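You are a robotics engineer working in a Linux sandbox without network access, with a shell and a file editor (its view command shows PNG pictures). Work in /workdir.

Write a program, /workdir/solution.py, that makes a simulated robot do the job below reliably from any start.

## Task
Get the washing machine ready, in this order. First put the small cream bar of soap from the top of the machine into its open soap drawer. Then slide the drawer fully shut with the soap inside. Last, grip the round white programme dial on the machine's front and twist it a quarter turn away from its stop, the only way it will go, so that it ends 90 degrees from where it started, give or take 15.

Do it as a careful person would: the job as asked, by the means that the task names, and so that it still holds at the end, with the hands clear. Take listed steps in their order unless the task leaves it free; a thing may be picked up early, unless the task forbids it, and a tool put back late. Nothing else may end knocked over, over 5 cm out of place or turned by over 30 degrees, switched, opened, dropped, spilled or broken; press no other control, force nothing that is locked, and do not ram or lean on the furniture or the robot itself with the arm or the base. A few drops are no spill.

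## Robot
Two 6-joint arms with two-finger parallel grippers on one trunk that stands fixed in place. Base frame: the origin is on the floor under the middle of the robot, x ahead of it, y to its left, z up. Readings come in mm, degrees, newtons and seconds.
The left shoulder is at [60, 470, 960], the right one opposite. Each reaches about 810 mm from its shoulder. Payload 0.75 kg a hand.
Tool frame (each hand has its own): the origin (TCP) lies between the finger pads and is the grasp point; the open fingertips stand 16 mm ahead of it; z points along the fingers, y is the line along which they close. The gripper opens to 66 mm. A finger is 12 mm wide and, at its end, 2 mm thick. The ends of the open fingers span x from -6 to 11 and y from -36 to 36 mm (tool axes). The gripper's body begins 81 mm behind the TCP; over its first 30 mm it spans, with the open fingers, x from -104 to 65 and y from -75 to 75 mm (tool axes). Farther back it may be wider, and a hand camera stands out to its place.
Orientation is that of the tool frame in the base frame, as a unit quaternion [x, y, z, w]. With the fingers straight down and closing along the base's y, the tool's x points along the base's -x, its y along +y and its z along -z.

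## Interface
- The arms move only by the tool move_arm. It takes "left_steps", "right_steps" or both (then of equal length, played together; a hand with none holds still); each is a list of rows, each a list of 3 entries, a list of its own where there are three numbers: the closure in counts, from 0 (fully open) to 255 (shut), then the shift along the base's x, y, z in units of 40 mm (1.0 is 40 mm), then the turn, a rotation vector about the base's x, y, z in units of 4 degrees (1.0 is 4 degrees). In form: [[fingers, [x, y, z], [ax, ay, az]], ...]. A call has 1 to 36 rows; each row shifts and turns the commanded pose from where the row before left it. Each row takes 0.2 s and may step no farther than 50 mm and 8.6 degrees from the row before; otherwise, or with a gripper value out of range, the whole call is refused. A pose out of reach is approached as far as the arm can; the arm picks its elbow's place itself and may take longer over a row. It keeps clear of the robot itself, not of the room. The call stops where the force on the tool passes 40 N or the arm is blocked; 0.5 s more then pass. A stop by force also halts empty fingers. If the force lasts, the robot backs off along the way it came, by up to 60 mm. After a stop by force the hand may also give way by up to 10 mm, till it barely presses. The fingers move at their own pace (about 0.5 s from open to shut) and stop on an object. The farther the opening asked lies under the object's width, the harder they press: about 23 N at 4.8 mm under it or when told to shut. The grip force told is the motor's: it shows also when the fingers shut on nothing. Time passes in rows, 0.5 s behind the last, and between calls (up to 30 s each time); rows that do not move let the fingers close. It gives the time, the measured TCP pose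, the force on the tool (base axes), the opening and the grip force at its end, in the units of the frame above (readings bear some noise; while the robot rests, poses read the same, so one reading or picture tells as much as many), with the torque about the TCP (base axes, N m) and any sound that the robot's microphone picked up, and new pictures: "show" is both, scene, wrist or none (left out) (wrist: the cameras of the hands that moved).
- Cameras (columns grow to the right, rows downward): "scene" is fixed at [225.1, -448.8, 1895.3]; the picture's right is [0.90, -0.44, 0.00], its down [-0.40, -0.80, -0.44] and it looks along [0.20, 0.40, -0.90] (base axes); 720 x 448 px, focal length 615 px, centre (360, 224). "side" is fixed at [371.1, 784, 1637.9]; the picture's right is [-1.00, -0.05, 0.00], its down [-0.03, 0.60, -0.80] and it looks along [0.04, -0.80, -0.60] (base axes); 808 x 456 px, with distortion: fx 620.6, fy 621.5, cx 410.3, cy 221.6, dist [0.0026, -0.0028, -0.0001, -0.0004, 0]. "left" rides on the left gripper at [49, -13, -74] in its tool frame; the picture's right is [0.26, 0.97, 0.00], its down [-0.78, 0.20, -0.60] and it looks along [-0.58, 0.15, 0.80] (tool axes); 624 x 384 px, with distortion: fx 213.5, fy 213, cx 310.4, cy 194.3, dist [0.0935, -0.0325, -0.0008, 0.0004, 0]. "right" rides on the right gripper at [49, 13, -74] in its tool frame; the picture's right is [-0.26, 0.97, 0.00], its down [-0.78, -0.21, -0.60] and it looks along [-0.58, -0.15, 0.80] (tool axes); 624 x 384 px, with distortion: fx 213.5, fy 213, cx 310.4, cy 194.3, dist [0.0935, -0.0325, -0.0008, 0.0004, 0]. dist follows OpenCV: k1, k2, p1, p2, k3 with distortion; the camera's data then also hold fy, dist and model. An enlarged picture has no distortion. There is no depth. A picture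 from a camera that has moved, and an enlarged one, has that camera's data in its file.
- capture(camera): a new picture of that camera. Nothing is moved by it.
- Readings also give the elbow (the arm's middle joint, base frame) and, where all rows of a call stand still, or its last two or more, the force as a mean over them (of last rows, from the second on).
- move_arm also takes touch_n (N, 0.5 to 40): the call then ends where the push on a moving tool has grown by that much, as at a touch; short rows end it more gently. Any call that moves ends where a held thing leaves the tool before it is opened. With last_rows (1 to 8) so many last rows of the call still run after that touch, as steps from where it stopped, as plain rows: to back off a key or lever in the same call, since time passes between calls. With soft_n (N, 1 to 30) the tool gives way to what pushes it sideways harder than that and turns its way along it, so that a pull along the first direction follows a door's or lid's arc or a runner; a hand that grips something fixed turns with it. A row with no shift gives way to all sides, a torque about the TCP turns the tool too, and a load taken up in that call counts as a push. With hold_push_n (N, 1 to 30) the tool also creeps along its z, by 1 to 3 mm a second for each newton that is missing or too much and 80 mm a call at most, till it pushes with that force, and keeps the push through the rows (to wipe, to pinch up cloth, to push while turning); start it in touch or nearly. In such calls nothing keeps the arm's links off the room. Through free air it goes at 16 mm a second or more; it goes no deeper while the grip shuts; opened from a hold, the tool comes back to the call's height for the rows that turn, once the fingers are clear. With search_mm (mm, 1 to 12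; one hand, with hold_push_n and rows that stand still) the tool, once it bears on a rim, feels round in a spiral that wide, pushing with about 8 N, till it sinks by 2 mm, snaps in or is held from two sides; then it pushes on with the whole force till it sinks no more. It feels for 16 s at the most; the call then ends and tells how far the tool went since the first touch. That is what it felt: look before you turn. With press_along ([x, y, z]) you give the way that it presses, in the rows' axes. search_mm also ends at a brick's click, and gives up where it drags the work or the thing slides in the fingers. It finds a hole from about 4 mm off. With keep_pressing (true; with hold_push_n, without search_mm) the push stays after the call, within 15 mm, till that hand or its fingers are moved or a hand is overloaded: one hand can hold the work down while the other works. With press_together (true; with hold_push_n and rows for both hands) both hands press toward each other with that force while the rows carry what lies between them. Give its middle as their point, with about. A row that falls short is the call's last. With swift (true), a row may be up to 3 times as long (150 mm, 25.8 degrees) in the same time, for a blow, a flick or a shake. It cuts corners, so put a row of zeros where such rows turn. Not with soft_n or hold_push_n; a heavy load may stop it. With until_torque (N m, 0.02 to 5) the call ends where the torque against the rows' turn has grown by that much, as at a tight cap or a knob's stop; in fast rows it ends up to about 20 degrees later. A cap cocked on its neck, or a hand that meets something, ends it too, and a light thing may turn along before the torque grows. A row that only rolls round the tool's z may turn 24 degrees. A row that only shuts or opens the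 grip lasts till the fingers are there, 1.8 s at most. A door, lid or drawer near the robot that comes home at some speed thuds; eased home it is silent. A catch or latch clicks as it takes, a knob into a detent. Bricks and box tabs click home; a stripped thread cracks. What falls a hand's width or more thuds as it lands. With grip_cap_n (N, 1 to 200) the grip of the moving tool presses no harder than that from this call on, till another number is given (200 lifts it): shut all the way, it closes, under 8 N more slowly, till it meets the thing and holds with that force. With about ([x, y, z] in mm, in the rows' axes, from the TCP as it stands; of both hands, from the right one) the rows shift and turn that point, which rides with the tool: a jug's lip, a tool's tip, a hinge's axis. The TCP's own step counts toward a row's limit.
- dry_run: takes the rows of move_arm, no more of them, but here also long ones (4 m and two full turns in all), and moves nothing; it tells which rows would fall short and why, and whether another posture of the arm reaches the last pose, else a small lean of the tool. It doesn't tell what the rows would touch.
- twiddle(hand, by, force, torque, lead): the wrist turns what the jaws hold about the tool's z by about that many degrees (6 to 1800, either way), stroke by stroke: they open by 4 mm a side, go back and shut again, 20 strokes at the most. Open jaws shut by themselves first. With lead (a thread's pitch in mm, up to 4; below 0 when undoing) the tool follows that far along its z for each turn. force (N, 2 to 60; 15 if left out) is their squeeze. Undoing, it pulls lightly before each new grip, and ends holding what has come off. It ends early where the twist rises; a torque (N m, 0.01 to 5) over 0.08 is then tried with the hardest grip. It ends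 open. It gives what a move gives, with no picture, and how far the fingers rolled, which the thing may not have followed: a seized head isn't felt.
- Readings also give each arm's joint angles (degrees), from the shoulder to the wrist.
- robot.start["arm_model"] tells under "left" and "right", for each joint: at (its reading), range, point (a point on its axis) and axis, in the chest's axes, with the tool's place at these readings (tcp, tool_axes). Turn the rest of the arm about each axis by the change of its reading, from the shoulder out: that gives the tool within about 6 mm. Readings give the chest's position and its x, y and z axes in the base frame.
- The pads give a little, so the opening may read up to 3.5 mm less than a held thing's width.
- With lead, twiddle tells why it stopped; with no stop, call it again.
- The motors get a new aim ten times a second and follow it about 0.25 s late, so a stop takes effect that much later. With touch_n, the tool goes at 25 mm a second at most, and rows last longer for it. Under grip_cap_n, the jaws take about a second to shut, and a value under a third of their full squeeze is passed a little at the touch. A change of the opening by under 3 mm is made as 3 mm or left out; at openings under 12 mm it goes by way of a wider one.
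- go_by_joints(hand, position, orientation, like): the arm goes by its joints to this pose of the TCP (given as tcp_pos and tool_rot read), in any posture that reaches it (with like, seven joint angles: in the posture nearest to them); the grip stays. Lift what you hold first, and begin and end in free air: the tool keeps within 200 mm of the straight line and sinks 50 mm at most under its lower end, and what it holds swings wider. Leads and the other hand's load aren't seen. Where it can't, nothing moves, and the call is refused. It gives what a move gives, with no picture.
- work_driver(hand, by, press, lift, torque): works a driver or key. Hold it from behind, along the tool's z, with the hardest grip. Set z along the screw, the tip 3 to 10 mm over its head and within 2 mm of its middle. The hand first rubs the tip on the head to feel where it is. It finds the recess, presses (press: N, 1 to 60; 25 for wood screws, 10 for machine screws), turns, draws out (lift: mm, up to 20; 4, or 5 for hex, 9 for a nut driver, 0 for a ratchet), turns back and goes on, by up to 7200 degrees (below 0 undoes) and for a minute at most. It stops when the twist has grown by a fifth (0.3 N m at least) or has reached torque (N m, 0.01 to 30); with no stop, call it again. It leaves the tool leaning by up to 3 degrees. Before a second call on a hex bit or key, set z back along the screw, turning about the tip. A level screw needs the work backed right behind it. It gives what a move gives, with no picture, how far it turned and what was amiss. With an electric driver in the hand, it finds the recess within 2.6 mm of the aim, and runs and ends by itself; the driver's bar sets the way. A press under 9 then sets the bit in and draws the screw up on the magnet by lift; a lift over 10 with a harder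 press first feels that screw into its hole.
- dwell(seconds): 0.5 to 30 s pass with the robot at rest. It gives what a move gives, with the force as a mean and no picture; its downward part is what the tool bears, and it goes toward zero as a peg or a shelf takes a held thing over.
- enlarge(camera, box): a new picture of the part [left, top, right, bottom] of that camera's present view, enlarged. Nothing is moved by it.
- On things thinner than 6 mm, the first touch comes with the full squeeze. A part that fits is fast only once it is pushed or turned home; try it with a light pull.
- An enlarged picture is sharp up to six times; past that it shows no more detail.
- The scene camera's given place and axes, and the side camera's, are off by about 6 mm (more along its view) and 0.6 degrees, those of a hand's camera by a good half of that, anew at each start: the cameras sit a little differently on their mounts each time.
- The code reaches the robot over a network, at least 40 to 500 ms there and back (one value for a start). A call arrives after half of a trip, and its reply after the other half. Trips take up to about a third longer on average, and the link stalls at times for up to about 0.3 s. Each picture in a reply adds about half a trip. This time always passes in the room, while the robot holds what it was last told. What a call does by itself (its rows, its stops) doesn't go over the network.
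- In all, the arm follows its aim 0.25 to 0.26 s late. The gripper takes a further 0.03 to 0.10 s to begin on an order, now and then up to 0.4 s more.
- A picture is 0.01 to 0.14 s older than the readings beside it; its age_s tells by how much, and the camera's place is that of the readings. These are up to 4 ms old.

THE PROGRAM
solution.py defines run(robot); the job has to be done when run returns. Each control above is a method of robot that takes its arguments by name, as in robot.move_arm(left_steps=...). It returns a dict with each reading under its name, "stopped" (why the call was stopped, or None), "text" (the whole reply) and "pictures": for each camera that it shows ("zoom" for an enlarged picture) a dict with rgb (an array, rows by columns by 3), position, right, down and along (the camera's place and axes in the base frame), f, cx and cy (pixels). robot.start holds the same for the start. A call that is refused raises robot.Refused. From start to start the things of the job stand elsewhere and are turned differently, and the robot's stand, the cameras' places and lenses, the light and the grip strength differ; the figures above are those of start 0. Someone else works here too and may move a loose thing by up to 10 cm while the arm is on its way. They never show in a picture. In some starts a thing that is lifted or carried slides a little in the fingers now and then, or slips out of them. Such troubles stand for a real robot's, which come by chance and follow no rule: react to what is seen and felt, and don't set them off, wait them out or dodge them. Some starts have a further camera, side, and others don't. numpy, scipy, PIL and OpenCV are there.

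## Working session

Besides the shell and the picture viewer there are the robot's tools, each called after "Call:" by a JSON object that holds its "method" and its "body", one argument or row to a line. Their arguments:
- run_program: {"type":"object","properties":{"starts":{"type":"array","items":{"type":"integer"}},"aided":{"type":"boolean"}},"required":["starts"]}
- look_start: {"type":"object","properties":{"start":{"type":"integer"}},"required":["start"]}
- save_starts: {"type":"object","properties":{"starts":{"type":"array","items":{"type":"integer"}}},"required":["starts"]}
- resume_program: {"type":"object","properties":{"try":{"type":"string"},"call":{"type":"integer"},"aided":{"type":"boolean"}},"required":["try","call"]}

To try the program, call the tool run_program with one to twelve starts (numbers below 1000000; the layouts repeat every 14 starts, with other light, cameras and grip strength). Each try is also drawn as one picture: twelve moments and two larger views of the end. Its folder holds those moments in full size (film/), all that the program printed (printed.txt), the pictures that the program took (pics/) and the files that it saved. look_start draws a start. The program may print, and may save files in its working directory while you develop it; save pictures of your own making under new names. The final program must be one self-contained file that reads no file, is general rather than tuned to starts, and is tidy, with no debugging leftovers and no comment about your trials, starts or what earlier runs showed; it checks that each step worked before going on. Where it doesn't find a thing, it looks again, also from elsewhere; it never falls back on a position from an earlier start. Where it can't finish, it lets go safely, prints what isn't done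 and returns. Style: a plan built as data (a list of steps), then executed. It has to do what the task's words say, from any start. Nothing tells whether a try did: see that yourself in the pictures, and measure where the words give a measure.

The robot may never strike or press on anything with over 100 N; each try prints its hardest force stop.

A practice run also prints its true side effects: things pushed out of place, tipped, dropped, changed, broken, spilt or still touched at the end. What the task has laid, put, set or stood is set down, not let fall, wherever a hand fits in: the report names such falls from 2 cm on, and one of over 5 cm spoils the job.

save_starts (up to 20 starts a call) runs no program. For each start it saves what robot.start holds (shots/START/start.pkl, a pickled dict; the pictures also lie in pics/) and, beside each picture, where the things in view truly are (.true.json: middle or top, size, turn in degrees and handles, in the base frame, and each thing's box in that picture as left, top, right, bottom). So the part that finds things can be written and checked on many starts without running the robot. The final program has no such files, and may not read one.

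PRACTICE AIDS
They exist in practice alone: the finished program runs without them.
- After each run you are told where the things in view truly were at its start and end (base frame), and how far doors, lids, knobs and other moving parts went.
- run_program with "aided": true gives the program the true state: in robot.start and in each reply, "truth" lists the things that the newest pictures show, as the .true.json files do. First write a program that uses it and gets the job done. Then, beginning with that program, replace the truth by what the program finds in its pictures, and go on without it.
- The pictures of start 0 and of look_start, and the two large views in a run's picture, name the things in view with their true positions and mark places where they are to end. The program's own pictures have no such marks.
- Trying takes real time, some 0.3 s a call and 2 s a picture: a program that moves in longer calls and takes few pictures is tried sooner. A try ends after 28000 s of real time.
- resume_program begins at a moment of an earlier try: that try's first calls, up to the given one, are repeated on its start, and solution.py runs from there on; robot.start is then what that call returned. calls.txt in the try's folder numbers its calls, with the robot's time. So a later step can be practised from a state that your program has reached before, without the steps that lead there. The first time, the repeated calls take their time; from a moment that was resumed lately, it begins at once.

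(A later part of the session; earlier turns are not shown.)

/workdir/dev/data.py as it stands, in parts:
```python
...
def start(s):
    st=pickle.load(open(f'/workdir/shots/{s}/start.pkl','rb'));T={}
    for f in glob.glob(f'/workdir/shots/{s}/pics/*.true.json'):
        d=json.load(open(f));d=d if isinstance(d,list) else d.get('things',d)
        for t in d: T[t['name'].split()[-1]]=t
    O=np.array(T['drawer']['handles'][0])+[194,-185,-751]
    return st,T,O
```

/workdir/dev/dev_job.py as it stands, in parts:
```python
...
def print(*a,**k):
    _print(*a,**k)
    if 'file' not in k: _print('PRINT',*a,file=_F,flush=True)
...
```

Call:
{"method": "run_program", "body": {
  "starts": [1000,1001,1002,1003,1004,1005,1006,1007,1008,1009,1010,1011]
}}

```text
start 1000: the program ran to its end; ended at 159 s after 69 calls; force stops 0; side effects: none; picture: runs/022_start1000/film.png
truly, at the start (base frame, mm): guest soap middle [571.0, -103.0, 860.0], turned -56.0 degrees; washing machine soap drawer middle [387.0, 16.0, 770.0], slid to 170.0 (shut 0.0, open 200.0); washing machine program dial middle [466.0, -165.0, 776.0], turned to 0.0 degrees (shut 0.0, open 315.0); washing powder cup middle [529.0, 10.0, 905.0], turned -90.0 degrees; washing machine power button middle [474.0, -320.0, 760.0], slid to -0.0 (shut 0.0, open 2.0)
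truly, at the end (base frame, mm): guest soap middle [567.0, 60.0, 751.0], turned 178.0 degrees; washing machine soap drawer middle [557.0, 16.0, 770.0], slid to -0.0 (shut 0.0, open 200.0); washing machine program dial middle [466.0, -165.0, 776.0], turned to 90.2 degrees (shut 0.0, open 315.0); washing machine power button middle [474.0, -320.0, 760.0], slid to -0.0 (shut 0.0, open 2.0); washing powder cup middle [529.0, 10.0, 905.0], turned -90.0 degrees; washing machine start button middle [474.0, -425.0, 760.0], slid to -0.0 (shut 0.0, open 2.0)
truly, parts that move: washing machine soap drawer slides from 0 (shut) to 200 (open) mm: 170 at the start, -0 to 172.1 on the way, -0 at the end; washing machine program dial turns from 0 (shut) to 315 (open) degrees: 0 at the start, 0 to 91.4 on the way, 90.2 at the end; washing machine power button slides from 0 (shut) to 2 (open) mm: -0 at the start, -0 to -0 on the way, -0 at the end; washing machine start button slides from 0 (shut) to 2 (open) mm: -0 at the start, -0 to -0 on the way, -0 at the end; washing machine door turns from 0 (shut) to 130 (open) degrees: 0 at the start, 0 to 0 on the way, 0 at the end
The soap is in the drawer, the drawer is shut and the dial is turned.

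start 1001: the program ran to its end; ended at 144 s after 64 calls; force stops 0; side effects: none; picture: runs/022_start1001/film.png
truly, at the start (base frame, mm): guest soap middle [705.0, -247.0, 860.0], turned -81.0 degrees; washing machine soap drawer middle [437.0, 15.0, 770.0], slid to 170.0 (shut 0.0, open 200.0); washing machine program dial middle [516.0, -165.0, 776.0], turned to 0.0 degrees (shut 0.0, open 315.0); washing machine power button middle [524.0, -320.0, 760.0], slid to -0.0 (shut 0.0, open 2.0); washing powder cup middle [685.0, 78.0, 905.0], turned -90.0 degrees; washing machine start button middle [524.0, -425.0, 760.0], slid to -0.0 (shut 0.0, open 2.0)
truly, at the end (base frame, mm): guest soap middle [621.0, 72.0, 778.0], turned 180.0 degrees; washing machine soap drawer middle [607.0, 15.0, 770.0], slid to -0.0 (shut 0.0, open 200.0); washing machine program dial middle [516.0, -165.0, 776.0], turned to 90.0 degrees (shut 0.0, open 315.0); washing machine power button middle [524.0, -320.0, 760.0], slid to -0.0 (shut 0.0, open 2.0); washing machine start button middle [524.0, -425.0, 760.0], slid to -0.0 (shut 0.0, open 2.0); washing powder cup middle [685.0, 78.0, 905.0], turned -90.0 degrees
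truly, parts that move: washing machine soap drawer slides from 0 (shut) to 200 (open) mm: 170 at the start, -0 to 170 on the way, -0 at the end; washing machine program dial turns from 0 (shut) to 315 (open) degrees: 0 at the start, 0 to 90 on the way, 90 at the end; washing machine power button slides from 0 (shut) to 2 (open) mm: -0 at the start, -0 to -0 on the way, -0 at the end; washing machine start button slides from 0 (shut) to 2 (open) mm: -0 at the start, -0 to -0 on the way, -0 at the end; washing machine door turns from 0 (shut) to 130 (open) degrees: 0 at the start, 0 to 0 on the way, 0 at the end
The soap is in the drawer, the drawer is shut and the dial is turned.

start 1002: the program ran to its end; ended at 171 s after 66 calls; force stops 0; side effects: none; picture: runs/022_start1002/film.png
truly, at the start (base frame, mm): guest soap middle [623.0, -332.0, 860.0], turned -16.0 degrees; washing machine soap drawer middle [387.0, 15.0, 770.0], slid to 170.0 (shut 0.0, open 200.0); washing machine program dial middle [466.0, -165.0, 776.0], turned to 0.0 degrees (shut 0.0, open 315.0); washing powder cup middle [635.0, -63.0, 905.0], turned -90.0 degrees
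truly, at the end (base frame, mm): guest soap middle [569.0, 57.0, 751.0], turned 178.0 degrees; washing machine soap drawer middle [557.0, 15.0, 770.0], slid to -0.0 (shut 0.0, open 200.0); washing machine program dial middle [466.0, -165.0, 776.0], turned to 90.4 degrees (shut 0.0, open 315.0); washing machine power button middle [474.0, -320.0, 760.0], slid to -0.0 (shut 0.0, open 2.0); washing powder cup middle [635.0, -63.0, 905.0], turned -90.0 degrees; washing machine start button middle [474.0, -425.0, 760.0], slid to -0.0 (shut 0.0, open 2.0)
truly, parts that move: washing machine soap drawer slides from 0 (shut) to 200 (open) mm: 170 at the start, -0 to 170 on the way, -0 at the end; washing machine program dial turns from 0 (shut) to 315 (open) degrees: 0 at the start, 0 to 90.4 on the way, 90.4 at the end; washing machine power button slides from 0 (shut) to 2 (open) mm: -0 at the start, -0 to -0 on the way, -0 at the end; washing machine start button slides from 0 (shut) to 2 (open) mm: -0 at the start, -0 to -0 on the way, -0 at the end; washing machine door turns from 0 (shut) to 130 (open) degrees: 0 at the start, 0 to 0 on the way, 0 at the end
The soap is in the drawer, the drawer is shut and the dial is turned.

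start 1003: the program ran to its end; ended at 152 s after 65 calls; force stops 0; side effects: none; picture: runs/022_start1003/film.png
truly, at the start (base frame, mm): guest soap middle [643.0, -168.0, 860.0], turned 143.0 degrees; washing machine soap drawer middle [437.0, 15.0, 770.0], slid to 170.0 (shut 0.0, open 200.0); washing machine program dial middle [516.0, -165.0, 776.0], turned to 0.0 degrees (shut 0.0, open 315.0); washing machine power button middle [524.0, -320.0, 760.0], slid to -0.0 (shut 0.0, open 2.0); washing powder cup middle [685.0, -59.0, 905.0], turned -90.0 degrees
truly, at the end (base frame, mm): guest soap middle [618.0, 59.0, 751.0], turned -1.0 degrees; washing machine soap drawer middle [607.0, 15.0, 770.0], slid to -0.0 (shut 0.0, open 200.0); washing machine program dial middle [516.0, -165.0, 776.0], turned to 89.8 degrees (shut 0.0, open 315.0); washing machine power button middle [524.0, -320.0, 760.0], slid to -0.0 (shut 0.0, open 2.0); washing powder cup middle [685.0, -59.0, 905.0], turned -90.0 degrees; washing machine start button middle [524.0, -425.0, 760.0], slid to -0.0 (shut 0.0, open 2.0)
truly, parts that move: washing machine soap drawer slides from 0 (shut) to 200 (open) mm: 170 at the start, -0 to 170 on the way, -0 at the end; washing machine program dial turns from 0 (shut) to 315 (open) degrees: 0 at the start, 0 to 89.8 on the way, 89.8 at the end; washing machine power button slides from 0 (shut) to 2 (open) mm: -0 at the start, -0 to -0 on the way, -0 at the end; washing machine start button slides from 0 (shut) to 2 (open) mm: -0 at the start, -0 to -0 on the way, -0 at the end; washing machine door turns from 0 (shut) to 130 (open) degrees: 0 at the start, 0 to 0 on the way, 0 at the end
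The soap is in the drawer, the drawer is shut and the dial is turned.

start 1004: the program ran to its end; ended at 142 s after 64 calls; force stops 0; side effects: none; picture: runs/022_start1004/film.png
truly, at the start (base frame, mm): guest soap middle [612.0, -296.0, 860.0], turned 39.0 degrees; washing machine soap drawer middle [437.0, 15.0, 770.0], slid to 170.0 (shut 0.0, open 200.0); washing machine program dial middle [516.0, -165.0, 776.0], turned to 0.0 degrees (shut 0.0, open 315.0); washing powder cup middle [556.0, 10.0, 905.0], turned -90.0 degrees
truly, at the end (base frame, mm): guest soap middle [618.0, 58.0, 751.0], turned -1.0 degrees; washing machine soap drawer middle [607.0, 15.0, 770.0], slid to -0.0 (shut 0.0, open 200.0); washing machine program dial middle [516.0, -165.0, 776.0], turned to 90.3 degrees (shut 0.0, open 315.0); washing machine power button middle [524.0, -320.0, 760.0], slid to -0.0 (shut 0.0, open 2.0); washing powder cup middle [556.0, 10.0, 905.0], turned -90.0 degrees; washing machine start button middle [524.0, -425.0, 760.0], slid to -0.0 (shut 0.0, open 2.0)
truly, parts that move: washing machine soap drawer slides from 0 (shut) to 200 (open) mm: 170 at the start, -0 to 173.1 on the way, -0 at the end; washing machine program dial turns from 0 (shut) to 315 (open) degrees: 0 at the start, 0 to 91.2 on the way, 90.3 at the end; washing machine power button slides from 0 (shut) to 2 (open) mm: -0 at the start, -0 to -0 on the way, -0 at the end; washing machine start button slides from 0 (shut) to 2 (open) mm: -0 at the start, -0 to -0 on the way, -0 at the end; washing machine door turns from 0 (shut) to 130 (open) degrees: 0 at the start, 0 to 0 on the way, 0 at the end
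The soap is in the drawer, the drawer is shut and the dial is turned.

start 1005: the program ran to its end; ended at 163 s after 66 calls; force stops 0; side effects: none; picture: runs/022_start1005/film.png
truly, at the start (base frame, mm): guest soap middle [609.0, -338.0, 860.0], turned 165.0 degrees; washing machine soap drawer middle [387.0, -35.0, 770.0], slid to 170.0 (shut 0.0, open 200.0); washing machine program dial middle [466.0, -215.0, 776.0], turned to 0.0 degrees (shut 0.0, open 315.0); washing powder cup middle [635.0, -122.0, 905.0], turned -90.0 degrees; washing machine power button middle [474.0, -370.0, 760.0], slid to -0.0 (shut 0.0, open 2.0)
truly, at the end (base frame, mm): guest soap middle [562.0, 8.0, 751.0], turned 2.0 degrees; washing machine soap drawer middle [557.0, -35.0, 770.0], slid to -0.0 (shut 0.0, open 200.0); washing machine program dial middle [466.0, -215.0, 776.0], turned to 89.5 degrees (shut 0.0, open 315.0); washing machine power button middle [474.0, -370.0, 760.0], slid to -0.0 (shut 0.0, open 2.0); washing machine start button middle [474.0, -475.0, 760.0], slid to -0.0 (shut 0.0, open 2.0); washing powder cup middle [635.0, -122.0, 905.0], turned -90.0 degrees
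truly, parts that move: washing machine soap drawer slides from 0 (shut) to 200 (open) mm: 170 at the start, -0 to 171.6 on the way, -0 at the end; washing machine program dial turns from 0 (shut) to 315 (open) degrees: 0 at the start, 0 to 92.7 on the way, 89.5 at the end; washing machine power button slides from 0 (shut) to 2 (open) mm: -0 at the start, -0 to -0 on the way, -0 at the end; washing machine start button slides from 0 (shut) to 2 (open) mm: -0 at the start, -0 to -0 on the way, -0 at the end; washing machine door turns from 0 (shut) to 130 (open) degrees: 0 at the start, 0 to 0 on the way, 0 at the end
The soap is in the drawer, the drawer is shut and the dial is turned.

start 1006: the program ran to its end; ended at 151 s after 65 calls; force stops 1, the hardest at 40 N; side effects: none; picture: runs/022_start1006/film.png
truly, at the start (base frame, mm): guest soap middle [619.0, -231.0, 860.0], turned 90.0 degrees; washing machine soap drawer middle [437.0, -34.0, 770.0], slid to 170.0 (shut 0.0, open 200.0); washing machine program dial middle [516.0, -215.0, 776.0], turned to 0.0 degrees (shut 0.0, open 315.0); washing machine power button middle [524.0, -370.0, 760.0], slid to -0.0 (shut 0.0, open 2.0); washing powder cup middle [685.0, -7.0, 905.0], turned -90.0 degrees; washing machine start button middle [524.0, -475.0, 760.0], slid to -0.0 (shut 0.0, open 2.0)
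truly, at the end (base frame, mm): guest soap middle [613.0, 9.0, 751.0], turned -3.0 degrees; washing machine soap drawer middle [607.0, -34.0, 770.0], slid to -0.0 (shut 0.0, open 200.0); washing machine program dial middle [516.0, -215.0, 776.0], turned to 89.9 degrees (shut 0.0, open 315.0); washing machine power button middle [524.0, -370.0, 760.0], slid to -0.0 (shut 0.0, open 2.0); washing machine start button middle [524.0, -475.0, 760.0], slid to -0.0 (shut 0.0, open 2.0); washing powder cup middle [685.0, -7.0, 905.0], turned -90.0 degrees
truly, parts that move: washing machine soap drawer slides from 0 (shut) to 200 (open) mm: 170 at the start, -0 to 170 on the way, -0 at the end; washing machine program dial turns from 0 (shut) to 315 (open) degrees: 0 at the start, 0 to 91.8 on the way, 89.9 at the end; washing machine power button slides from 0 (shut) to 2 (open) mm: -0 at the start, -0 to -0 on the way, -0 at the end; washing machine start button slides from 0 (shut) to 2 (open) mm: -0 at the start, -0 to -0 on the way, -0 at the end; washing machine door turns from 0 (shut) to 130 (open) degrees: 0 at the start, 0 to 0 on the way, 0 at the end
The soap is in the drawer, the drawer is shut and the dial is turned.

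start 1007: the program ran to its end; ended at 146 s after 63 calls; force stops 0; side effects: none; picture: runs/022_start1007/film.png
truly, at the start (base frame, mm): guest soap middle [614.0, -126.0, 860.0], turned 158.0 degrees; washing machine soap drawer middle [437.0, 15.0, 770.0], slid to 170.0 (shut 0.0, open 200.0); washing machine program dial middle [516.0, -165.0, 776.0], turned to 0.0 degrees (shut 0.0, open 315.0); washing powder cup middle [584.0, 10.0, 905.0], turned -90.0 degrees; washing machine power button middle [524.0, -320.0, 760.0], slid to -0.0 (shut 0.0, open 2.0)
truly, at the end (base frame, mm): guest soap middle [621.0, 70.0, 777.0], turned 0.0 degrees; washing machine soap drawer middle [607.0, 15.0, 770.0], slid to -0.0 (shut 0.0, open 200.0); washing machine program dial middle [516.0, -165.0, 776.0], turned to 90.5 degrees (shut 0.0, open 315.0); washing machine power button middle [524.0, -320.0, 760.0], slid to -0.0 (shut 0.0, open 2.0); washing powder cup middle [584.0, 10.0, 905.0], turned -90.0 degrees; washing machine start button middle [524.0, -425.0, 760.0], slid to -0.0 (shut 0.0, open 2.0)
truly, parts that move: washing machine soap drawer slides from 0 (shut) to 200 (open) mm: 170 at the start, -0 to 170 on the way, -0 at the end; washing machine program dial turns from 0 (shut) to 315 (open) degrees: 0 at the start, 0 to 91 on the way, 90.5 at the end; washing machine power button slides from 0 (shut) to 2 (open) mm: -0 at the start, -0 to -0 on the way, -0 at the end; washing machine start button slides from 0 (shut) to 2 (open) mm: -0 at the start, -0 to -0 on the way, -0 at the end; washing machine door turns from 0 (shut) to 130 (open) degrees: 0 at the start, 0 to 0 on the way, 0 at the end
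The soap is in the drawer, the drawer is shut and the dial is turned.

start 1008: the program ran to its end; ended at 148 s after 64 calls; force stops 0; side effects: none; picture: runs/022_start1008/film.png
truly, at the start (base frame, mm): guest soap middle [683.0, -202.0, 860.0], turned 152.0 degrees; washing machine soap drawer middle [437.0, 16.0, 770.0], slid to 170.0 (shut 0.0, open 200.0); washing machine program dial middle [516.0, -165.0, 776.0], turned to 0.0 degrees (shut 0.0, open 315.0); washing machine power button middle [524.0, -320.0, 760.0], slid to -0.0 (shut 0.0, open 2.0); washing powder cup middle [685.0, 52.0, 905.0], turned -90.0 degrees
truly, at the end (base frame, mm): guest soap middle [621.0, 57.0, 751.0], turned 0.0 degrees; washing machine soap drawer middle [607.0, 16.0, 770.0], slid to -0.0 (shut 0.0, open 200.0); washing machine program dial middle [516.0, -165.0, 776.0], turned to 89.5 degrees (shut 0.0, open 315.0); washing machine power button middle [524.0, -320.0, 760.0], slid to -0.0 (shut 0.0, open 2.0); washing machine start button middle [524.0, -425.0, 760.0], slid to -0.0 (shut 0.0, open 2.0); washing powder cup middle [685.0, 52.0, 905.0], turned -90.0 degrees
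truly, parts that move: washing machine soap drawer slides from 0 (shut) to 200 (open) mm: 170 at the start, -0 to 173.3 on the way, -0 at the end; washing machine program dial turns from 0 (shut) to 315 (open) degrees: 0 at the start, 0 to 89.5 on the way, 89.5 at the end; washing machine power button slides from 0 (shut) to 2 (open) mm: -0 at the start, -0 to -0 on the way, -0 at the end; washing machine start button slides from 0 (shut) to 2 (open) mm: -0 at the start, -0 to -0 on the way, -0 at the end; washing machine door turns from 0 (shut) to 130 (open) degrees: 0 at the start, 0 to 0 on the way, 0 at the end
The soap is in the drawer, the drawer is shut and the dial is turned.

start 1009: the program ran to its end; ended at 164 s after 77 calls; force stops 0; side effects: none; picture: runs/022_start1009/film.png
truly, at the start (base frame, mm): guest soap middle [726.0, -195.0, 860.0], turned 82.0 degrees; washing machine soap drawer middle [387.0, 16.0, 770.0], slid to 170.0 (shut 0.0, open 200.0); washing machine program dial middle [466.0, -165.0, 776.0], turned to 0.0 degrees (shut 0.0, open 315.0); washing machine power button middle [474.0, -320.0, 760.0], slid to -0.0 (shut 0.0, open 2.0); washing machine start button middle [474.0, -425.0, 760.0], slid to -0.0 (shut 0.0, open 2.0); washing powder cup middle [635.0, 81.0, 905.0], turned -90.0 degrees
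truly, at the end (base frame, mm): guest soap middle [570.0, 59.0, 751.0], turned -4.0 degrees; washing machine soap drawer middle [557.0, 16.0, 770.0], slid to -0.0 (shut 0.0, open 200.0); washing machine program dial middle [466.0, -165.0, 776.0], turned to 90.3 degrees (shut 0.0, open 315.0); washing machine power button middle [474.0, -320.0, 760.0], slid to -0.0 (shut 0.0, open 2.0); washing machine start button middle [474.0, -425.0, 760.0], slid to -0.0 (shut 0.0, open 2.0); washing powder cup middle [635.0, 81.0, 905.0], turned -90.0 degrees
truly, parts that move: washing machine soap drawer slides from 0 (shut) to 200 (open) mm: 170 at the start, -0 to 173.1 on the way, -0 at the end; washing machine program dial turns from 0 (shut) to 315 (open) degrees: 0 at the start, 0 to 90.3 on the way, 90.3 at the end; washing machine power button slides from 0 (shut) to 2 (open) mm: -0 at the start, -0 to -0 on the way, -0 at the end; washing machine start button slides from 0 (shut) to 2 (open) mm: -0 at the start, -0 to -0 on the way, -0 at the end; washing machine door turns from 0 (shut) to 130 (open) degrees: 0 at the start, 0 to 0 on the way, 0 at the end
The soap is in the drawer, the drawer is shut and the dial is turned.

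start 1010: the program ran to its end; ended at 163 s after 64 calls; force stops 0; side effects: none; picture: runs/022_start1010/film.png
truly, at the start (base frame, mm): guest soap middle [661.0, -287.0, 860.0], turned 44.0 degrees; washing machine soap drawer middle [487.0, -34.0, 770.0], slid to 170.0 (shut 0.0, open 200.0); washing machine program dial middle [566.0, -215.0, 776.0], turned to 0.0 degrees (shut 0.0, open 315.0); washing powder cup middle [735.0, 5.0, 905.0], turned -90.0 degrees
truly, at the end (base frame, mm): guest soap middle [669.0, 9.0, 751.0], turned 1.0 degrees; washing machine soap drawer middle [657.0, -34.0, 770.0], slid to -0.0 (shut 0.0, open 200.0); washing machine program dial middle [566.0, -215.0, 776.0], turned to 90.7 degrees (shut 0.0, open 315.0); washing machine power button middle [574.0, -370.0, 760.0], slid to -0.0 (shut 0.0, open 2.0); washing machine start button middle [574.0, -475.0, 760.0], slid to -0.0 (shut 0.0, open 2.0); washing powder cup middle [735.0, 5.0, 905.0], turned -90.0 degrees
truly, parts that move: washing machine soap drawer slides from 0 (shut) to 200 (open) mm: 170 at the start, -0 to 170 on the way, -0 at the end; washing machine program dial turns from 0 (shut) to 315 (open) degrees: 0 at the start, 0 to 90.7 on the way, 90.7 at the end; washing machine power button slides from 0 (shut) to 2 (open) mm: -0 at the start, -0 to -0 on the way, -0 at the end; washing machine start button slides from 0 (shut) to 2 (open) mm: -0 at the start, -0 to -0 on the way, -0 at the end; washing machine door turns from 0 (shut) to 130 (open) degrees: 0 at the start, 0 to 0 on the way, 0 at the end
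The soap is in the drawer, the drawer is shut and the dial is turned.

start 1011: the program ran to its end; ended at 162 s after 65 calls; force stops 0; side effects: none; picture: runs/022_start1011/film.png
truly, at the start (base frame, mm): guest soap middle [636.0, -283.0, 860.0], turned 120.0 degrees; washing machine soap drawer middle [437.0, 15.0, 770.0], slid to 170.0 (shut 0.0, open 200.0); washing machine program dial middle [516.0, -165.0, 776.0], turned to 0.0 degrees (shut 0.0, open 315.0); washing powder cup middle [557.0, 10.0, 905.0], turned -90.0 degrees
truly, at the end (base frame, mm): guest soap middle [615.0, 58.0, 751.0], turned 1.0 degrees; washing machine soap drawer middle [607.0, 15.0, 770.0], slid to -0.0 (shut 0.0, open 200.0); washing machine program dial middle [516.0, -165.0, 776.0], turned to 89.4 degrees (shut 0.0, open 315.0); washing machine power button middle [524.0, -320.0, 760.0], slid to -0.0 (shut 0.0, open 2.0); washing powder cup middle [557.0, 10.0, 905.0], turned -90.0 degrees; washing machine start button middle [524.0, -425.0, 760.0], slid to -0.0 (shut 0.0, open 2.0)
truly, parts that move: washing machine soap drawer slides from 0 (shut) to 200 (open) mm: 170 at the start, -0 to 170 on the way, -0 at the end; washing machine program dial turns from 0 (shut) to 315 (open) degrees: 0 at the start, 0 to 92.9 on the way, 89.4 at the end; washing machine power button slides from 0 (shut) to 2 (open) mm: -0 at the start, -0 to -0 on the way, -0 at the end; washing machine start button slides from 0 (shut) to 2 (open) mm: -0 at the start, -0 to -0 on the way, -0 at the end; washing machine door turns from 0 (shut) to 130 (open) degrees: 0 at the start, 0 to 0 on the way, 0 at the end
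The soap is in the drawer, the drawer is shut and the dial is turned.
```

```bash
cd /workdir/runs; cut -c1-260 022_start1006/calls.txt; ls 022_start1006 022_start1006/film
```

```text
1 4.3 s move_arm
2 8.4 s move_arm
3 8.6 s capture
4 16.7 s move_arm
5 16.9 s capture
6 20.9 s move_arm
7 21.1 s capture
8 26.6 s move_arm
9 26.8 s capture
10 30.2 s move_arm
11 31.5 s move_arm
12 31.6 s capture
13 35.5 s move_arm
14 35.7 s capture
15 38.5 s move_arm
16 39.6 s move_arm
17 41.4 s move_arm
18 43.9 s move_arm
19 50.0 s move_arm
20 50.2 s capture
21 51.1 s move_arm
22 55.2 s move_arm
23 55.4 s capture
24 56.5 s move_arm
25 59.2 s move_arm
26 59.5 s capture
27 60.4 s move_arm
28 63.7 s move_arm
29 63.9 s capture
30 64.9 s move_arm
31 69.0 s move_arm
32 71.3 s move_arm
33 74.4 s move_arm
34 75.9 s move_arm
35 77.2 s move_arm
36 77.4 s capture
37 83.4 s move_arm
38 83.6 s capture
39 86.3 s move_arm
40 88.0 s move_arm
41 90.0 s move_arm
42 95.7 s move_arm
43 98.4 s move_arm
44 100.3 s move_arm
45 101.9 s move_arm
46 104.4 s move_arm
47 106.1 s move_arm
48 110.2 s move_arm
49 110.4 s capture
50 117.6 s move_arm
51 117.8 s capture
52 120.5 s move_arm
53 121.8 s move_arm
54 122.0 s capture
55 124.4 s move_arm
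56 126.1 s move_arm
57 127.4 s move_arm
58 128.9 s move_arm
59 130.0 s move_arm
60 136.4 s move_arm
61 137.9 s move_arm
62 140.0 s move_arm
63 144.6 s move_arm
64 144.7 s capture
65 150.7 s move_arm
022_start1006:
calls.txt
film
film.png
pics
printed.txt
solution.py

022_start1006/film:
00_0s.png
01_9s.png
02_27s.png
03_39s.png
04_50s.png
05_60s.png
06_74s.png
07_90s.png
08_102s.png
09_118s.png
10_136s.png
11_151s.png
```

View /workdir/runs/022_start1006/film.png

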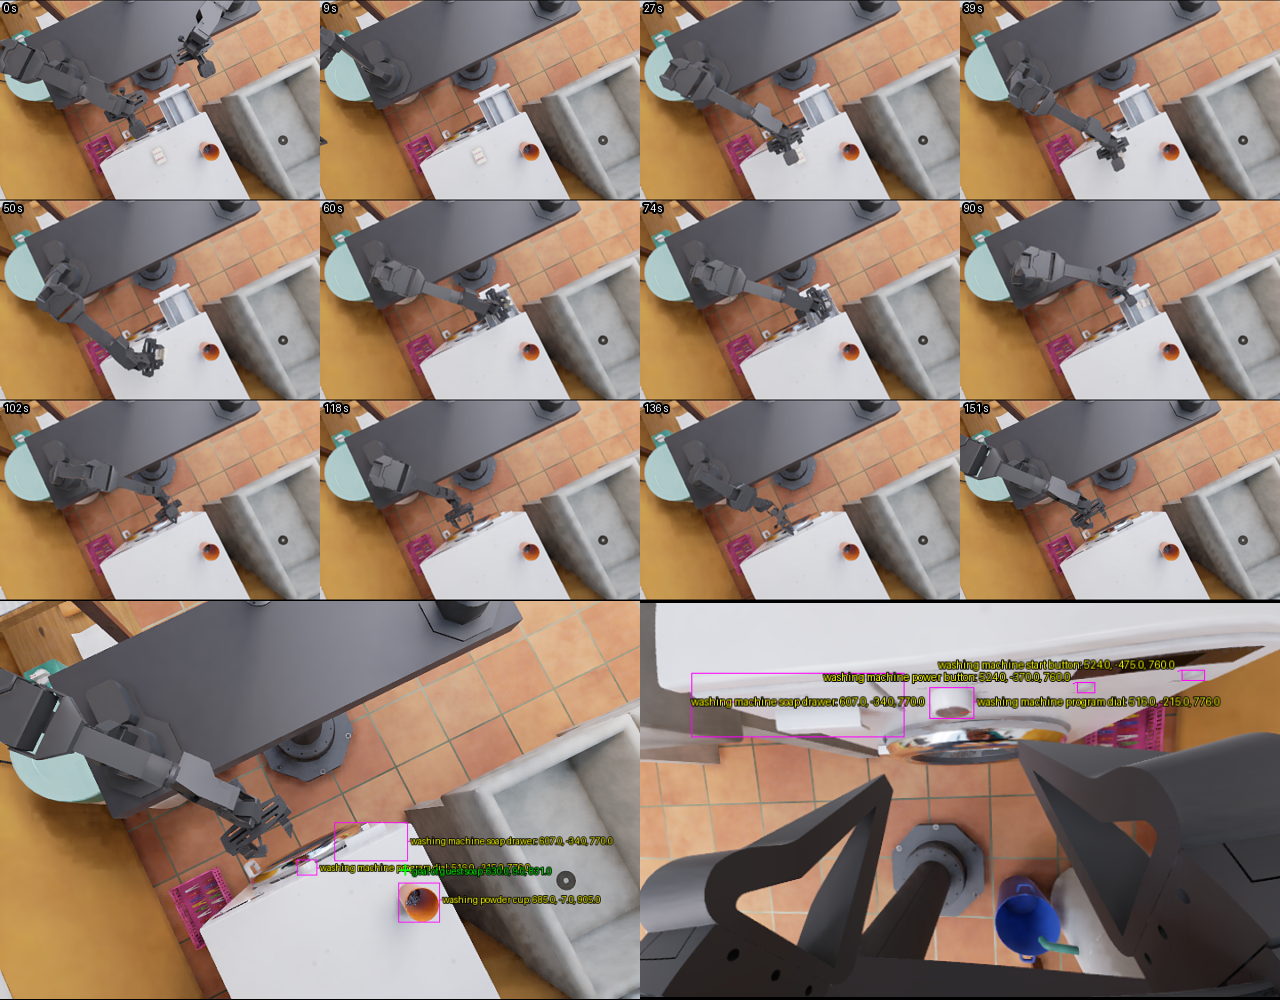

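View /workdir/runs/022_start1001/film.png

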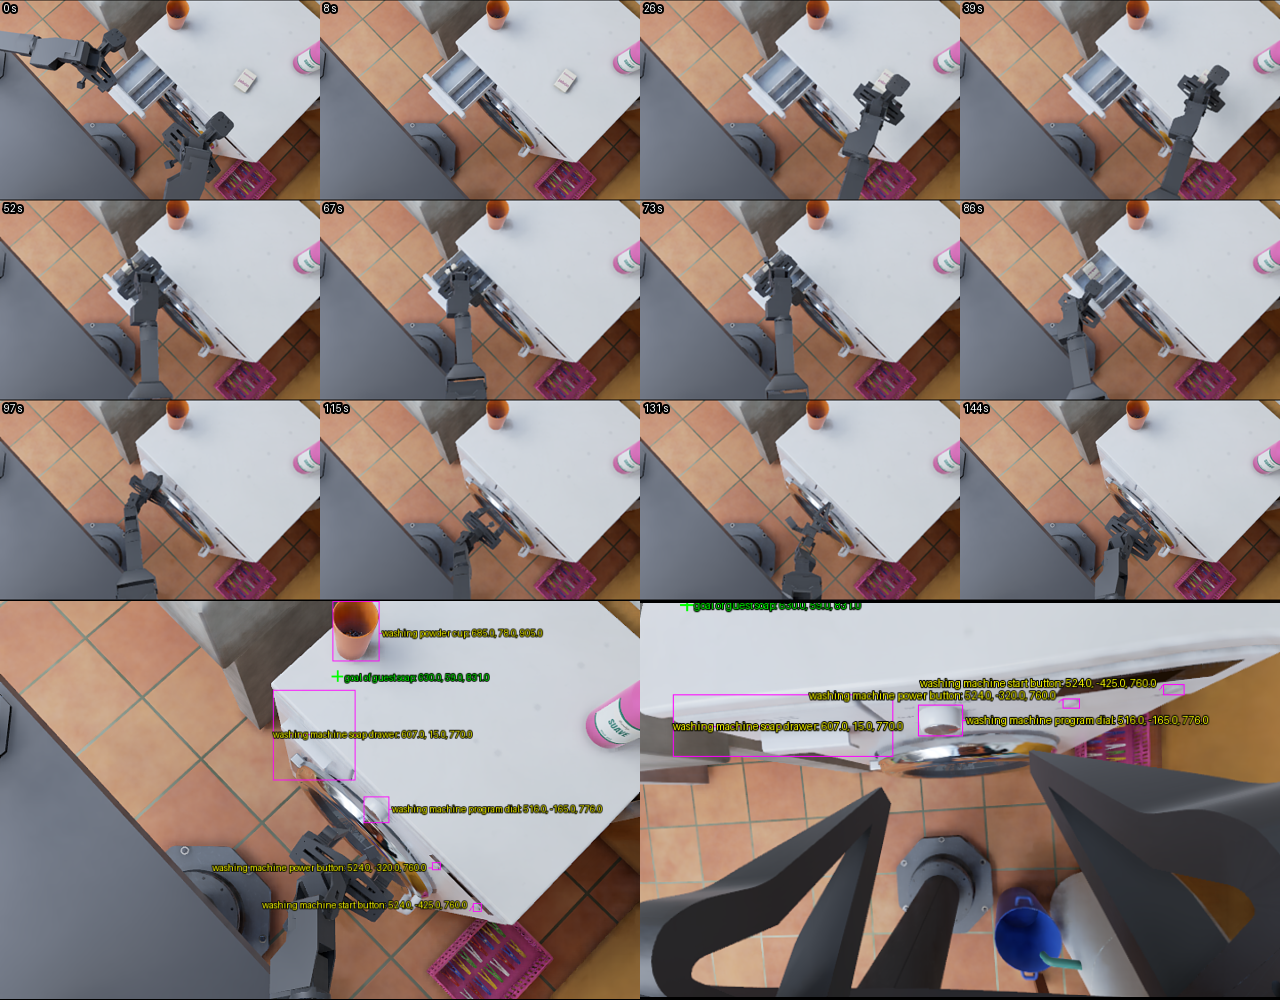

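```bash
cd /workdir; cp solution.py dev/final_022.py; cat > solution.py <<'EOF'
def run(robot):
    print({k: v for k, v in robot.start.items() if k in ("clock", "stopped", "stops so far", "right_tcp_pos", "right_ft_force", "heard", "right_finger_gap")})
EOF
```

```text
(no output)
```

Call:
{"method": "resume_program", "body": {
  "try": "022_start1006",
  "call": 41
}}

```text
start 1006: the program ran to its end; ended at 90 s after 0 calls; force stops 0; side effects: none; picture: runs/023_start1006/film.png
truly, at the start (base frame, mm): guest soap middle [619.0, -231.0, 860.0], turned 90.0 degrees; washing machine soap drawer middle [437.0, -34.0, 770.0], slid to 170.0 (shut 0.0, open 200.0); washing machine program dial middle [516.0, -215.0, 776.0], turned to 0.0 degrees (shut 0.0, open 315.0); washing machine power button middle [524.0, -370.0, 760.0], slid to -0.0 (shut 0.0, open 2.0); washing powder cup middle [685.0, -7.0, 905.0], turned -90.0 degrees; washing machine start button middle [524.0, -475.0, 760.0], slid to -0.0 (shut 0.0, open 2.0)
truly, at the end (base frame, mm): guest soap middle [443.0, 9.0, 751.0], turned -3.0 degrees; washing machine soap drawer middle [437.0, -34.0, 770.0], slid to 170.0 (shut 0.0, open 200.0); washing machine program dial middle [516.0, -215.0, 776.0], turned to 0.0 degrees (shut 0.0, open 315.0); washing machine power button middle [524.0, -370.0, 760.0], slid to -0.0 (shut 0.0, open 2.0); washing powder cup middle [685.0, -7.0, 905.0], turned -90.0 degrees; washing machine door middle [523.0, -222.0, 442.0], turned to 0.0 degrees (shut 0.0, open 130.0); washing machine start button middle [524.0, -475.0, 760.0], slid to -0.0 (shut 0.0, open 2.0)
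truly, parts that move: washing machine soap drawer slides from 0 (shut) to 200 (open) mm: 170 at the start, 170 to 170 on the way, 170 at the end; washing machine program dial turns from 0 (shut) to 315 (open) degrees: 0 at the start, 0 to 0 on the way, 0 at the end; washing machine power button slides from 0 (shut) to 2 (open) mm: -0 at the start, -0 to -0 on the way, -0 at the end; washing machine start button slides from 0 (shut) to 2 (open) mm: -0 at the start, -0 to -0 on the way, -0 at the end; washing machine door turns from 0 (shut) to 130 (open) degrees: 0 at the start, 0 to 0 on the way, 0 at the end
{'stopped': None, 'clock': 90.0, 'right_tcp_pos': [330.3, -80.2, 802.5], 'right_ft_force': [2.2, 4.3, 5.1], 'right_finger_gap': 0.0}
```

Call:
{"method": "resume_program", "body": {
  "try": "022_start1006",
  "call": 47
}}

```text
start 1006: the program ran to its end; ended at 106 s after 0 calls; force stops 1, the hardest at 40 N; side effects: none; picture: runs/024_start1006/film.png
truly, at the start (base frame, mm): guest soap middle [619.0, -231.0, 860.0], turned 90.0 degrees; washing machine soap drawer middle [437.0, -34.0, 770.0], slid to 170.0 (shut 0.0, open 200.0); washing machine program dial middle [516.0, -215.0, 776.0], turned to 0.0 degrees (shut 0.0, open 315.0); washing machine power button middle [524.0, -370.0, 760.0], slid to -0.0 (shut 0.0, open 2.0); washing powder cup middle [685.0, -7.0, 905.0], turned -90.0 degrees; washing machine start button middle [524.0, -475.0, 760.0], slid to -0.0 (shut 0.0, open 2.0)
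truly, at the end (base frame, mm): guest soap middle [613.0, 9.0, 751.0], turned -3.0 degrees; washing machine soap drawer middle [607.0, -34.0, 770.0], slid to -0.0 (shut 0.0, open 200.0); washing machine program dial middle [516.0, -215.0, 776.0], turned to 0.0 degrees (shut 0.0, open 315.0); washing powder cup middle [685.0, -7.0, 905.0], turned -90.0 degrees
truly, parts that move: washing machine soap drawer slides from 0 (shut) to 200 (open) mm: 170 at the start, -0 to 170 on the way, -0 at the end; washing machine program dial turns from 0 (shut) to 315 (open) degrees: 0 at the start, 0 to 0 on the way, 0 at the end; washing machine power button slides from 0 (shut) to 2 (open) mm: -0 at the start, -0 to -0 on the way, -0 at the end; washing machine start button slides from 0 (shut) to 2 (open) mm: -0 at the start, -0 to -0 on the way, -0 at the end; washing machine door turns from 0 (shut) to 130 (open) degrees: 0 at the start, 0 to 0 on the way, 0 at the end
{'stopped': None, 'clock': 106.1, 'right_tcp_pos': [482.7, -77.3, 875.5], 'right_ft_force': [6.5, 6.8, -7.2], 'right_finger_gap': 66.0, 'stops so far': '1, the hardest at 40 N'}
```

Call:
{"method": "resume_program", "body": {
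  "try": "022_start1006",
  "call": 42
}}

```text
start 1006: the program ran to its end; ended at 96 s after 0 calls; force stops 0; side effects: washer drawer is still touched; picture: runs/025_start1006/film.png
truly, at the start (base frame, mm): guest soap middle [619.0, -231.0, 860.0], turned 90.0 degrees; washing machine soap drawer middle [437.0, -34.0, 770.0], slid to 170.0 (shut 0.0, open 200.0); washing machine program dial middle [516.0, -215.0, 776.0], turned to 0.0 degrees (shut 0.0, open 315.0); washing machine power button middle [524.0, -370.0, 760.0], slid to -0.0 (shut 0.0, open 2.0); washing powder cup middle [685.0, -7.0, 905.0], turned -90.0 degrees; washing machine start button middle [524.0, -475.0, 760.0], slid to -0.0 (shut 0.0, open 2.0)
truly, at the end (base frame, mm): guest soap middle [584.0, 9.0, 751.0], turned -3.0 degrees; washing machine soap drawer middle [578.0, -34.0, 770.0], slid to 29.1 (shut 0.0, open 200.0); washing machine program dial middle [516.0, -215.0, 776.0], turned to 0.0 degrees (shut 0.0, open 315.0); washing powder cup middle [685.0, -7.0, 905.0], turned -90.0 degrees; washing machine door middle [523.0, -222.0, 442.0], turned to 0.0 degrees (shut 0.0, open 130.0)
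truly, parts that move: washing machine soap drawer slides from 0 (shut) to 200 (open) mm: 170 at the start, 29.1 to 170 on the way, 29.1 at the end; washing machine program dial turns from 0 (shut) to 315 (open) degrees: 0 at the start, 0 to 0 on the way, 0 at the end; washing machine power button slides from 0 (shut) to 2 (open) mm: -0 at the start, -0 to -0 on the way, -0 at the end; washing machine start button slides from 0 (shut) to 2 (open) mm: -0 at the start, -0 to -0 on the way, -0 at the end; washing machine door turns from 0 (shut) to 130 (open) degrees: 0 at the start, 0 to 0 on the way, 0 at the end
{'stopped': None, 'clock': 95.7, 'right_tcp_pos': [484.1, -77.5, 797.3], 'right_ft_force': [-8.7, -9.1, 6.0], 'right_finger_gap': 0.0}
```

Call:
{"method": "resume_program", "body": {
  "try": "022_start1006",
  "call": 43
}}

```text
start 1006: the program ran to its end; ended at 98 s after 0 calls; force stops 0; side effects: washer drawer is still touched; picture: runs/026_start1006/film.png
truly, at the start (base frame, mm): guest soap middle [619.0, -231.0, 860.0], turned 90.0 degrees; washing machine soap drawer middle [437.0, -34.0, 770.0], slid to 170.0 (shut 0.0, open 200.0); washing machine program dial middle [516.0, -215.0, 776.0], turned to 0.0 degrees (shut 0.0, open 315.0); washing machine power button middle [524.0, -370.0, 760.0], slid to -0.0 (shut 0.0, open 2.0); washing powder cup middle [685.0, -7.0, 905.0], turned -90.0 degrees; washing machine start button middle [524.0, -475.0, 760.0], slid to -0.0 (shut 0.0, open 2.0)
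truly, at the end (base frame, mm): guest soap middle [601.0, 9.0, 751.0], turned -3.0 degrees; washing machine soap drawer middle [595.0, -34.0, 770.0], slid to 11.9 (shut 0.0, open 200.0); washing machine program dial middle [516.0, -215.0, 776.0], turned to 0.0 degrees (shut 0.0, open 315.0); washing powder cup middle [685.0, -7.0, 905.0], turned -90.0 degrees; washing machine door middle [523.0, -222.0, 442.0], turned to 0.0 degrees (shut 0.0, open 130.0)
truly, parts that move: washing machine soap drawer slides from 0 (shut) to 200 (open) mm: 170 at the start, 11.9 to 170 on the way, 11.9 at the end; washing machine program dial turns from 0 (shut) to 315 (open) degrees: 0 at the start, 0 to 0 on the way, 0 at the end; washing machine power button slides from 0 (shut) to 2 (open) mm: -0 at the start, -0 to -0 on the way, -0 at the end; washing machine start button slides from 0 (shut) to 2 (open) mm: -0 at the start, -0 to -0 on the way, -0 at the end; washing machine door turns from 0 (shut) to 130 (open) degrees: 0 at the start, 0 to 0 on the way, 0 at the end
{'stopped': None, 'clock': 98.4, 'right_tcp_pos': [501.0, -78.2, 798.2], 'right_ft_force': [-12.3, -12.4, 6.3], 'right_finger_gap': 0.0}
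```

Call:
{"method": "resume_program", "body": {
  "try": "022_start1006",
  "call": 44
}}

```text
start 1006: the program ran to its end; ended at 100 s after 0 calls; force stops 0; side effects: washer drawer is still touched; picture: runs/027_start1006/film.png
truly, at the start (base frame, mm): guest soap middle [619.0, -231.0, 860.0], turned 90.0 degrees; washing machine soap drawer middle [437.0, -34.0, 770.0], slid to 170.0 (shut 0.0, open 200.0); washing machine program dial middle [516.0, -215.0, 776.0], turned to 0.0 degrees (shut 0.0, open 315.0); washing machine power button middle [524.0, -370.0, 760.0], slid to -0.0 (shut 0.0, open 2.0); washing powder cup middle [685.0, -7.0, 905.0], turned -90.0 degrees; washing machine start button middle [524.0, -475.0, 760.0], slid to -0.0 (shut 0.0, open 2.0)
truly, at the end (base frame, mm): guest soap middle [611.0, 9.0, 751.0], turned -3.0 degrees; washing machine soap drawer middle [605.0, -34.0, 770.0], slid to 2.5 (shut 0.0, open 200.0); washing machine program dial middle [516.0, -215.0, 776.0], turned to 0.0 degrees (shut 0.0, open 315.0); washing powder cup middle [685.0, -7.0, 905.0], turned -90.0 degrees; washing machine door middle [523.0, -222.0, 442.0], turned to 0.0 degrees (shut 0.0, open 130.0)
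truly, parts that move: washing machine soap drawer slides from 0 (shut) to 200 (open) mm: 170 at the start, 2.5 to 170 on the way, 2.5 at the end; washing machine program dial turns from 0 (shut) to 315 (open) degrees: 0 at the start, 0 to 0 on the way, 0 at the end; washing machine power button slides from 0 (shut) to 2 (open) mm: -0 at the start, -0 to -0 on the way, -0 at the end; washing machine start button slides from 0 (shut) to 2 (open) mm: -0 at the start, -0 to -0 on the way, -0 at the end; washing machine door turns from 0 (shut) to 130 (open) degrees: 0 at the start, 0 to 0 on the way, 0 at the end
{'stopped': None, 'clock': 100.3, 'right_tcp_pos': [510.3, -78.8, 798.9], 'right_ft_force': [-11.4, -12.3, 6.4], 'right_finger_gap': 0.0}
```

Call:
{"method": "resume_program", "body": {
  "try": "022_start1006",
  "call": 45
}}

```text
start 1006: the program ran to its end; ended at 102 s after 0 calls; force stops 1, the hardest at 40 N; side effects: none; picture: runs/028_start1006/film.png
truly, at the start (base frame, mm): guest soap middle [619.0, -231.0, 860.0], turned 90.0 degrees; washing machine soap drawer middle [437.0, -34.0, 770.0], slid to 170.0 (shut 0.0, open 200.0); washing machine program dial middle [516.0, -215.0, 776.0], turned to 0.0 degrees (shut 0.0, open 315.0); washing machine power button middle [524.0, -370.0, 760.0], slid to -0.0 (shut 0.0, open 2.0); washing powder cup middle [685.0, -7.0, 905.0], turned -90.0 degrees; washing machine start button middle [524.0, -475.0, 760.0], slid to -0.0 (shut 0.0, open 2.0)
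truly, at the end (base frame, mm): guest soap middle [613.0, 9.0, 751.0], turned -3.0 degrees; washing machine soap drawer middle [607.0, -34.0, 770.0], slid to -0.0 (shut 0.0, open 200.0); washing machine program dial middle [516.0, -215.0, 776.0], turned to 0.0 degrees (shut 0.0, open 315.0); washing powder cup middle [685.0, -7.0, 905.0], turned -90.0 degrees; washing machine door middle [523.0, -222.0, 442.0], turned to 0.0 degrees (shut 0.0, open 130.0)
truly, parts that move: washing machine soap drawer slides from 0 (shut) to 200 (open) mm: 170 at the start, -0 to 170 on the way, -0 at the end; washing machine program dial turns from 0 (shut) to 315 (open) degrees: 0 at the start, 0 to 0 on the way, 0 at the end; washing machine power button slides from 0 (shut) to 2 (open) mm: -0 at the start, -0 to -0 on the way, -0 at the end; washing machine start button slides from 0 (shut) to 2 (open) mm: -0 at the start, -0 to -0 on the way, -0 at the end; washing machine door turns from 0 (shut) to 130 (open) degrees: 0 at the start, 0 to 0 on the way, 0 at the end
{'stopped': 'stopped in row 5 (right hand): the force on the tool passed its limit at 40 N (the readings are from after the stop); the commanded pose is now the measured one', 'clock': 101.9, 'right_tcp_pos': [512.2, -75.6, 798.5], 'right_ft_force': [-0.4, -1.2, 0.6], 'right_finger_gap': 0.0, 'heard': 'click', 'stops so far': '1, the hardest at 40 N'}
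```

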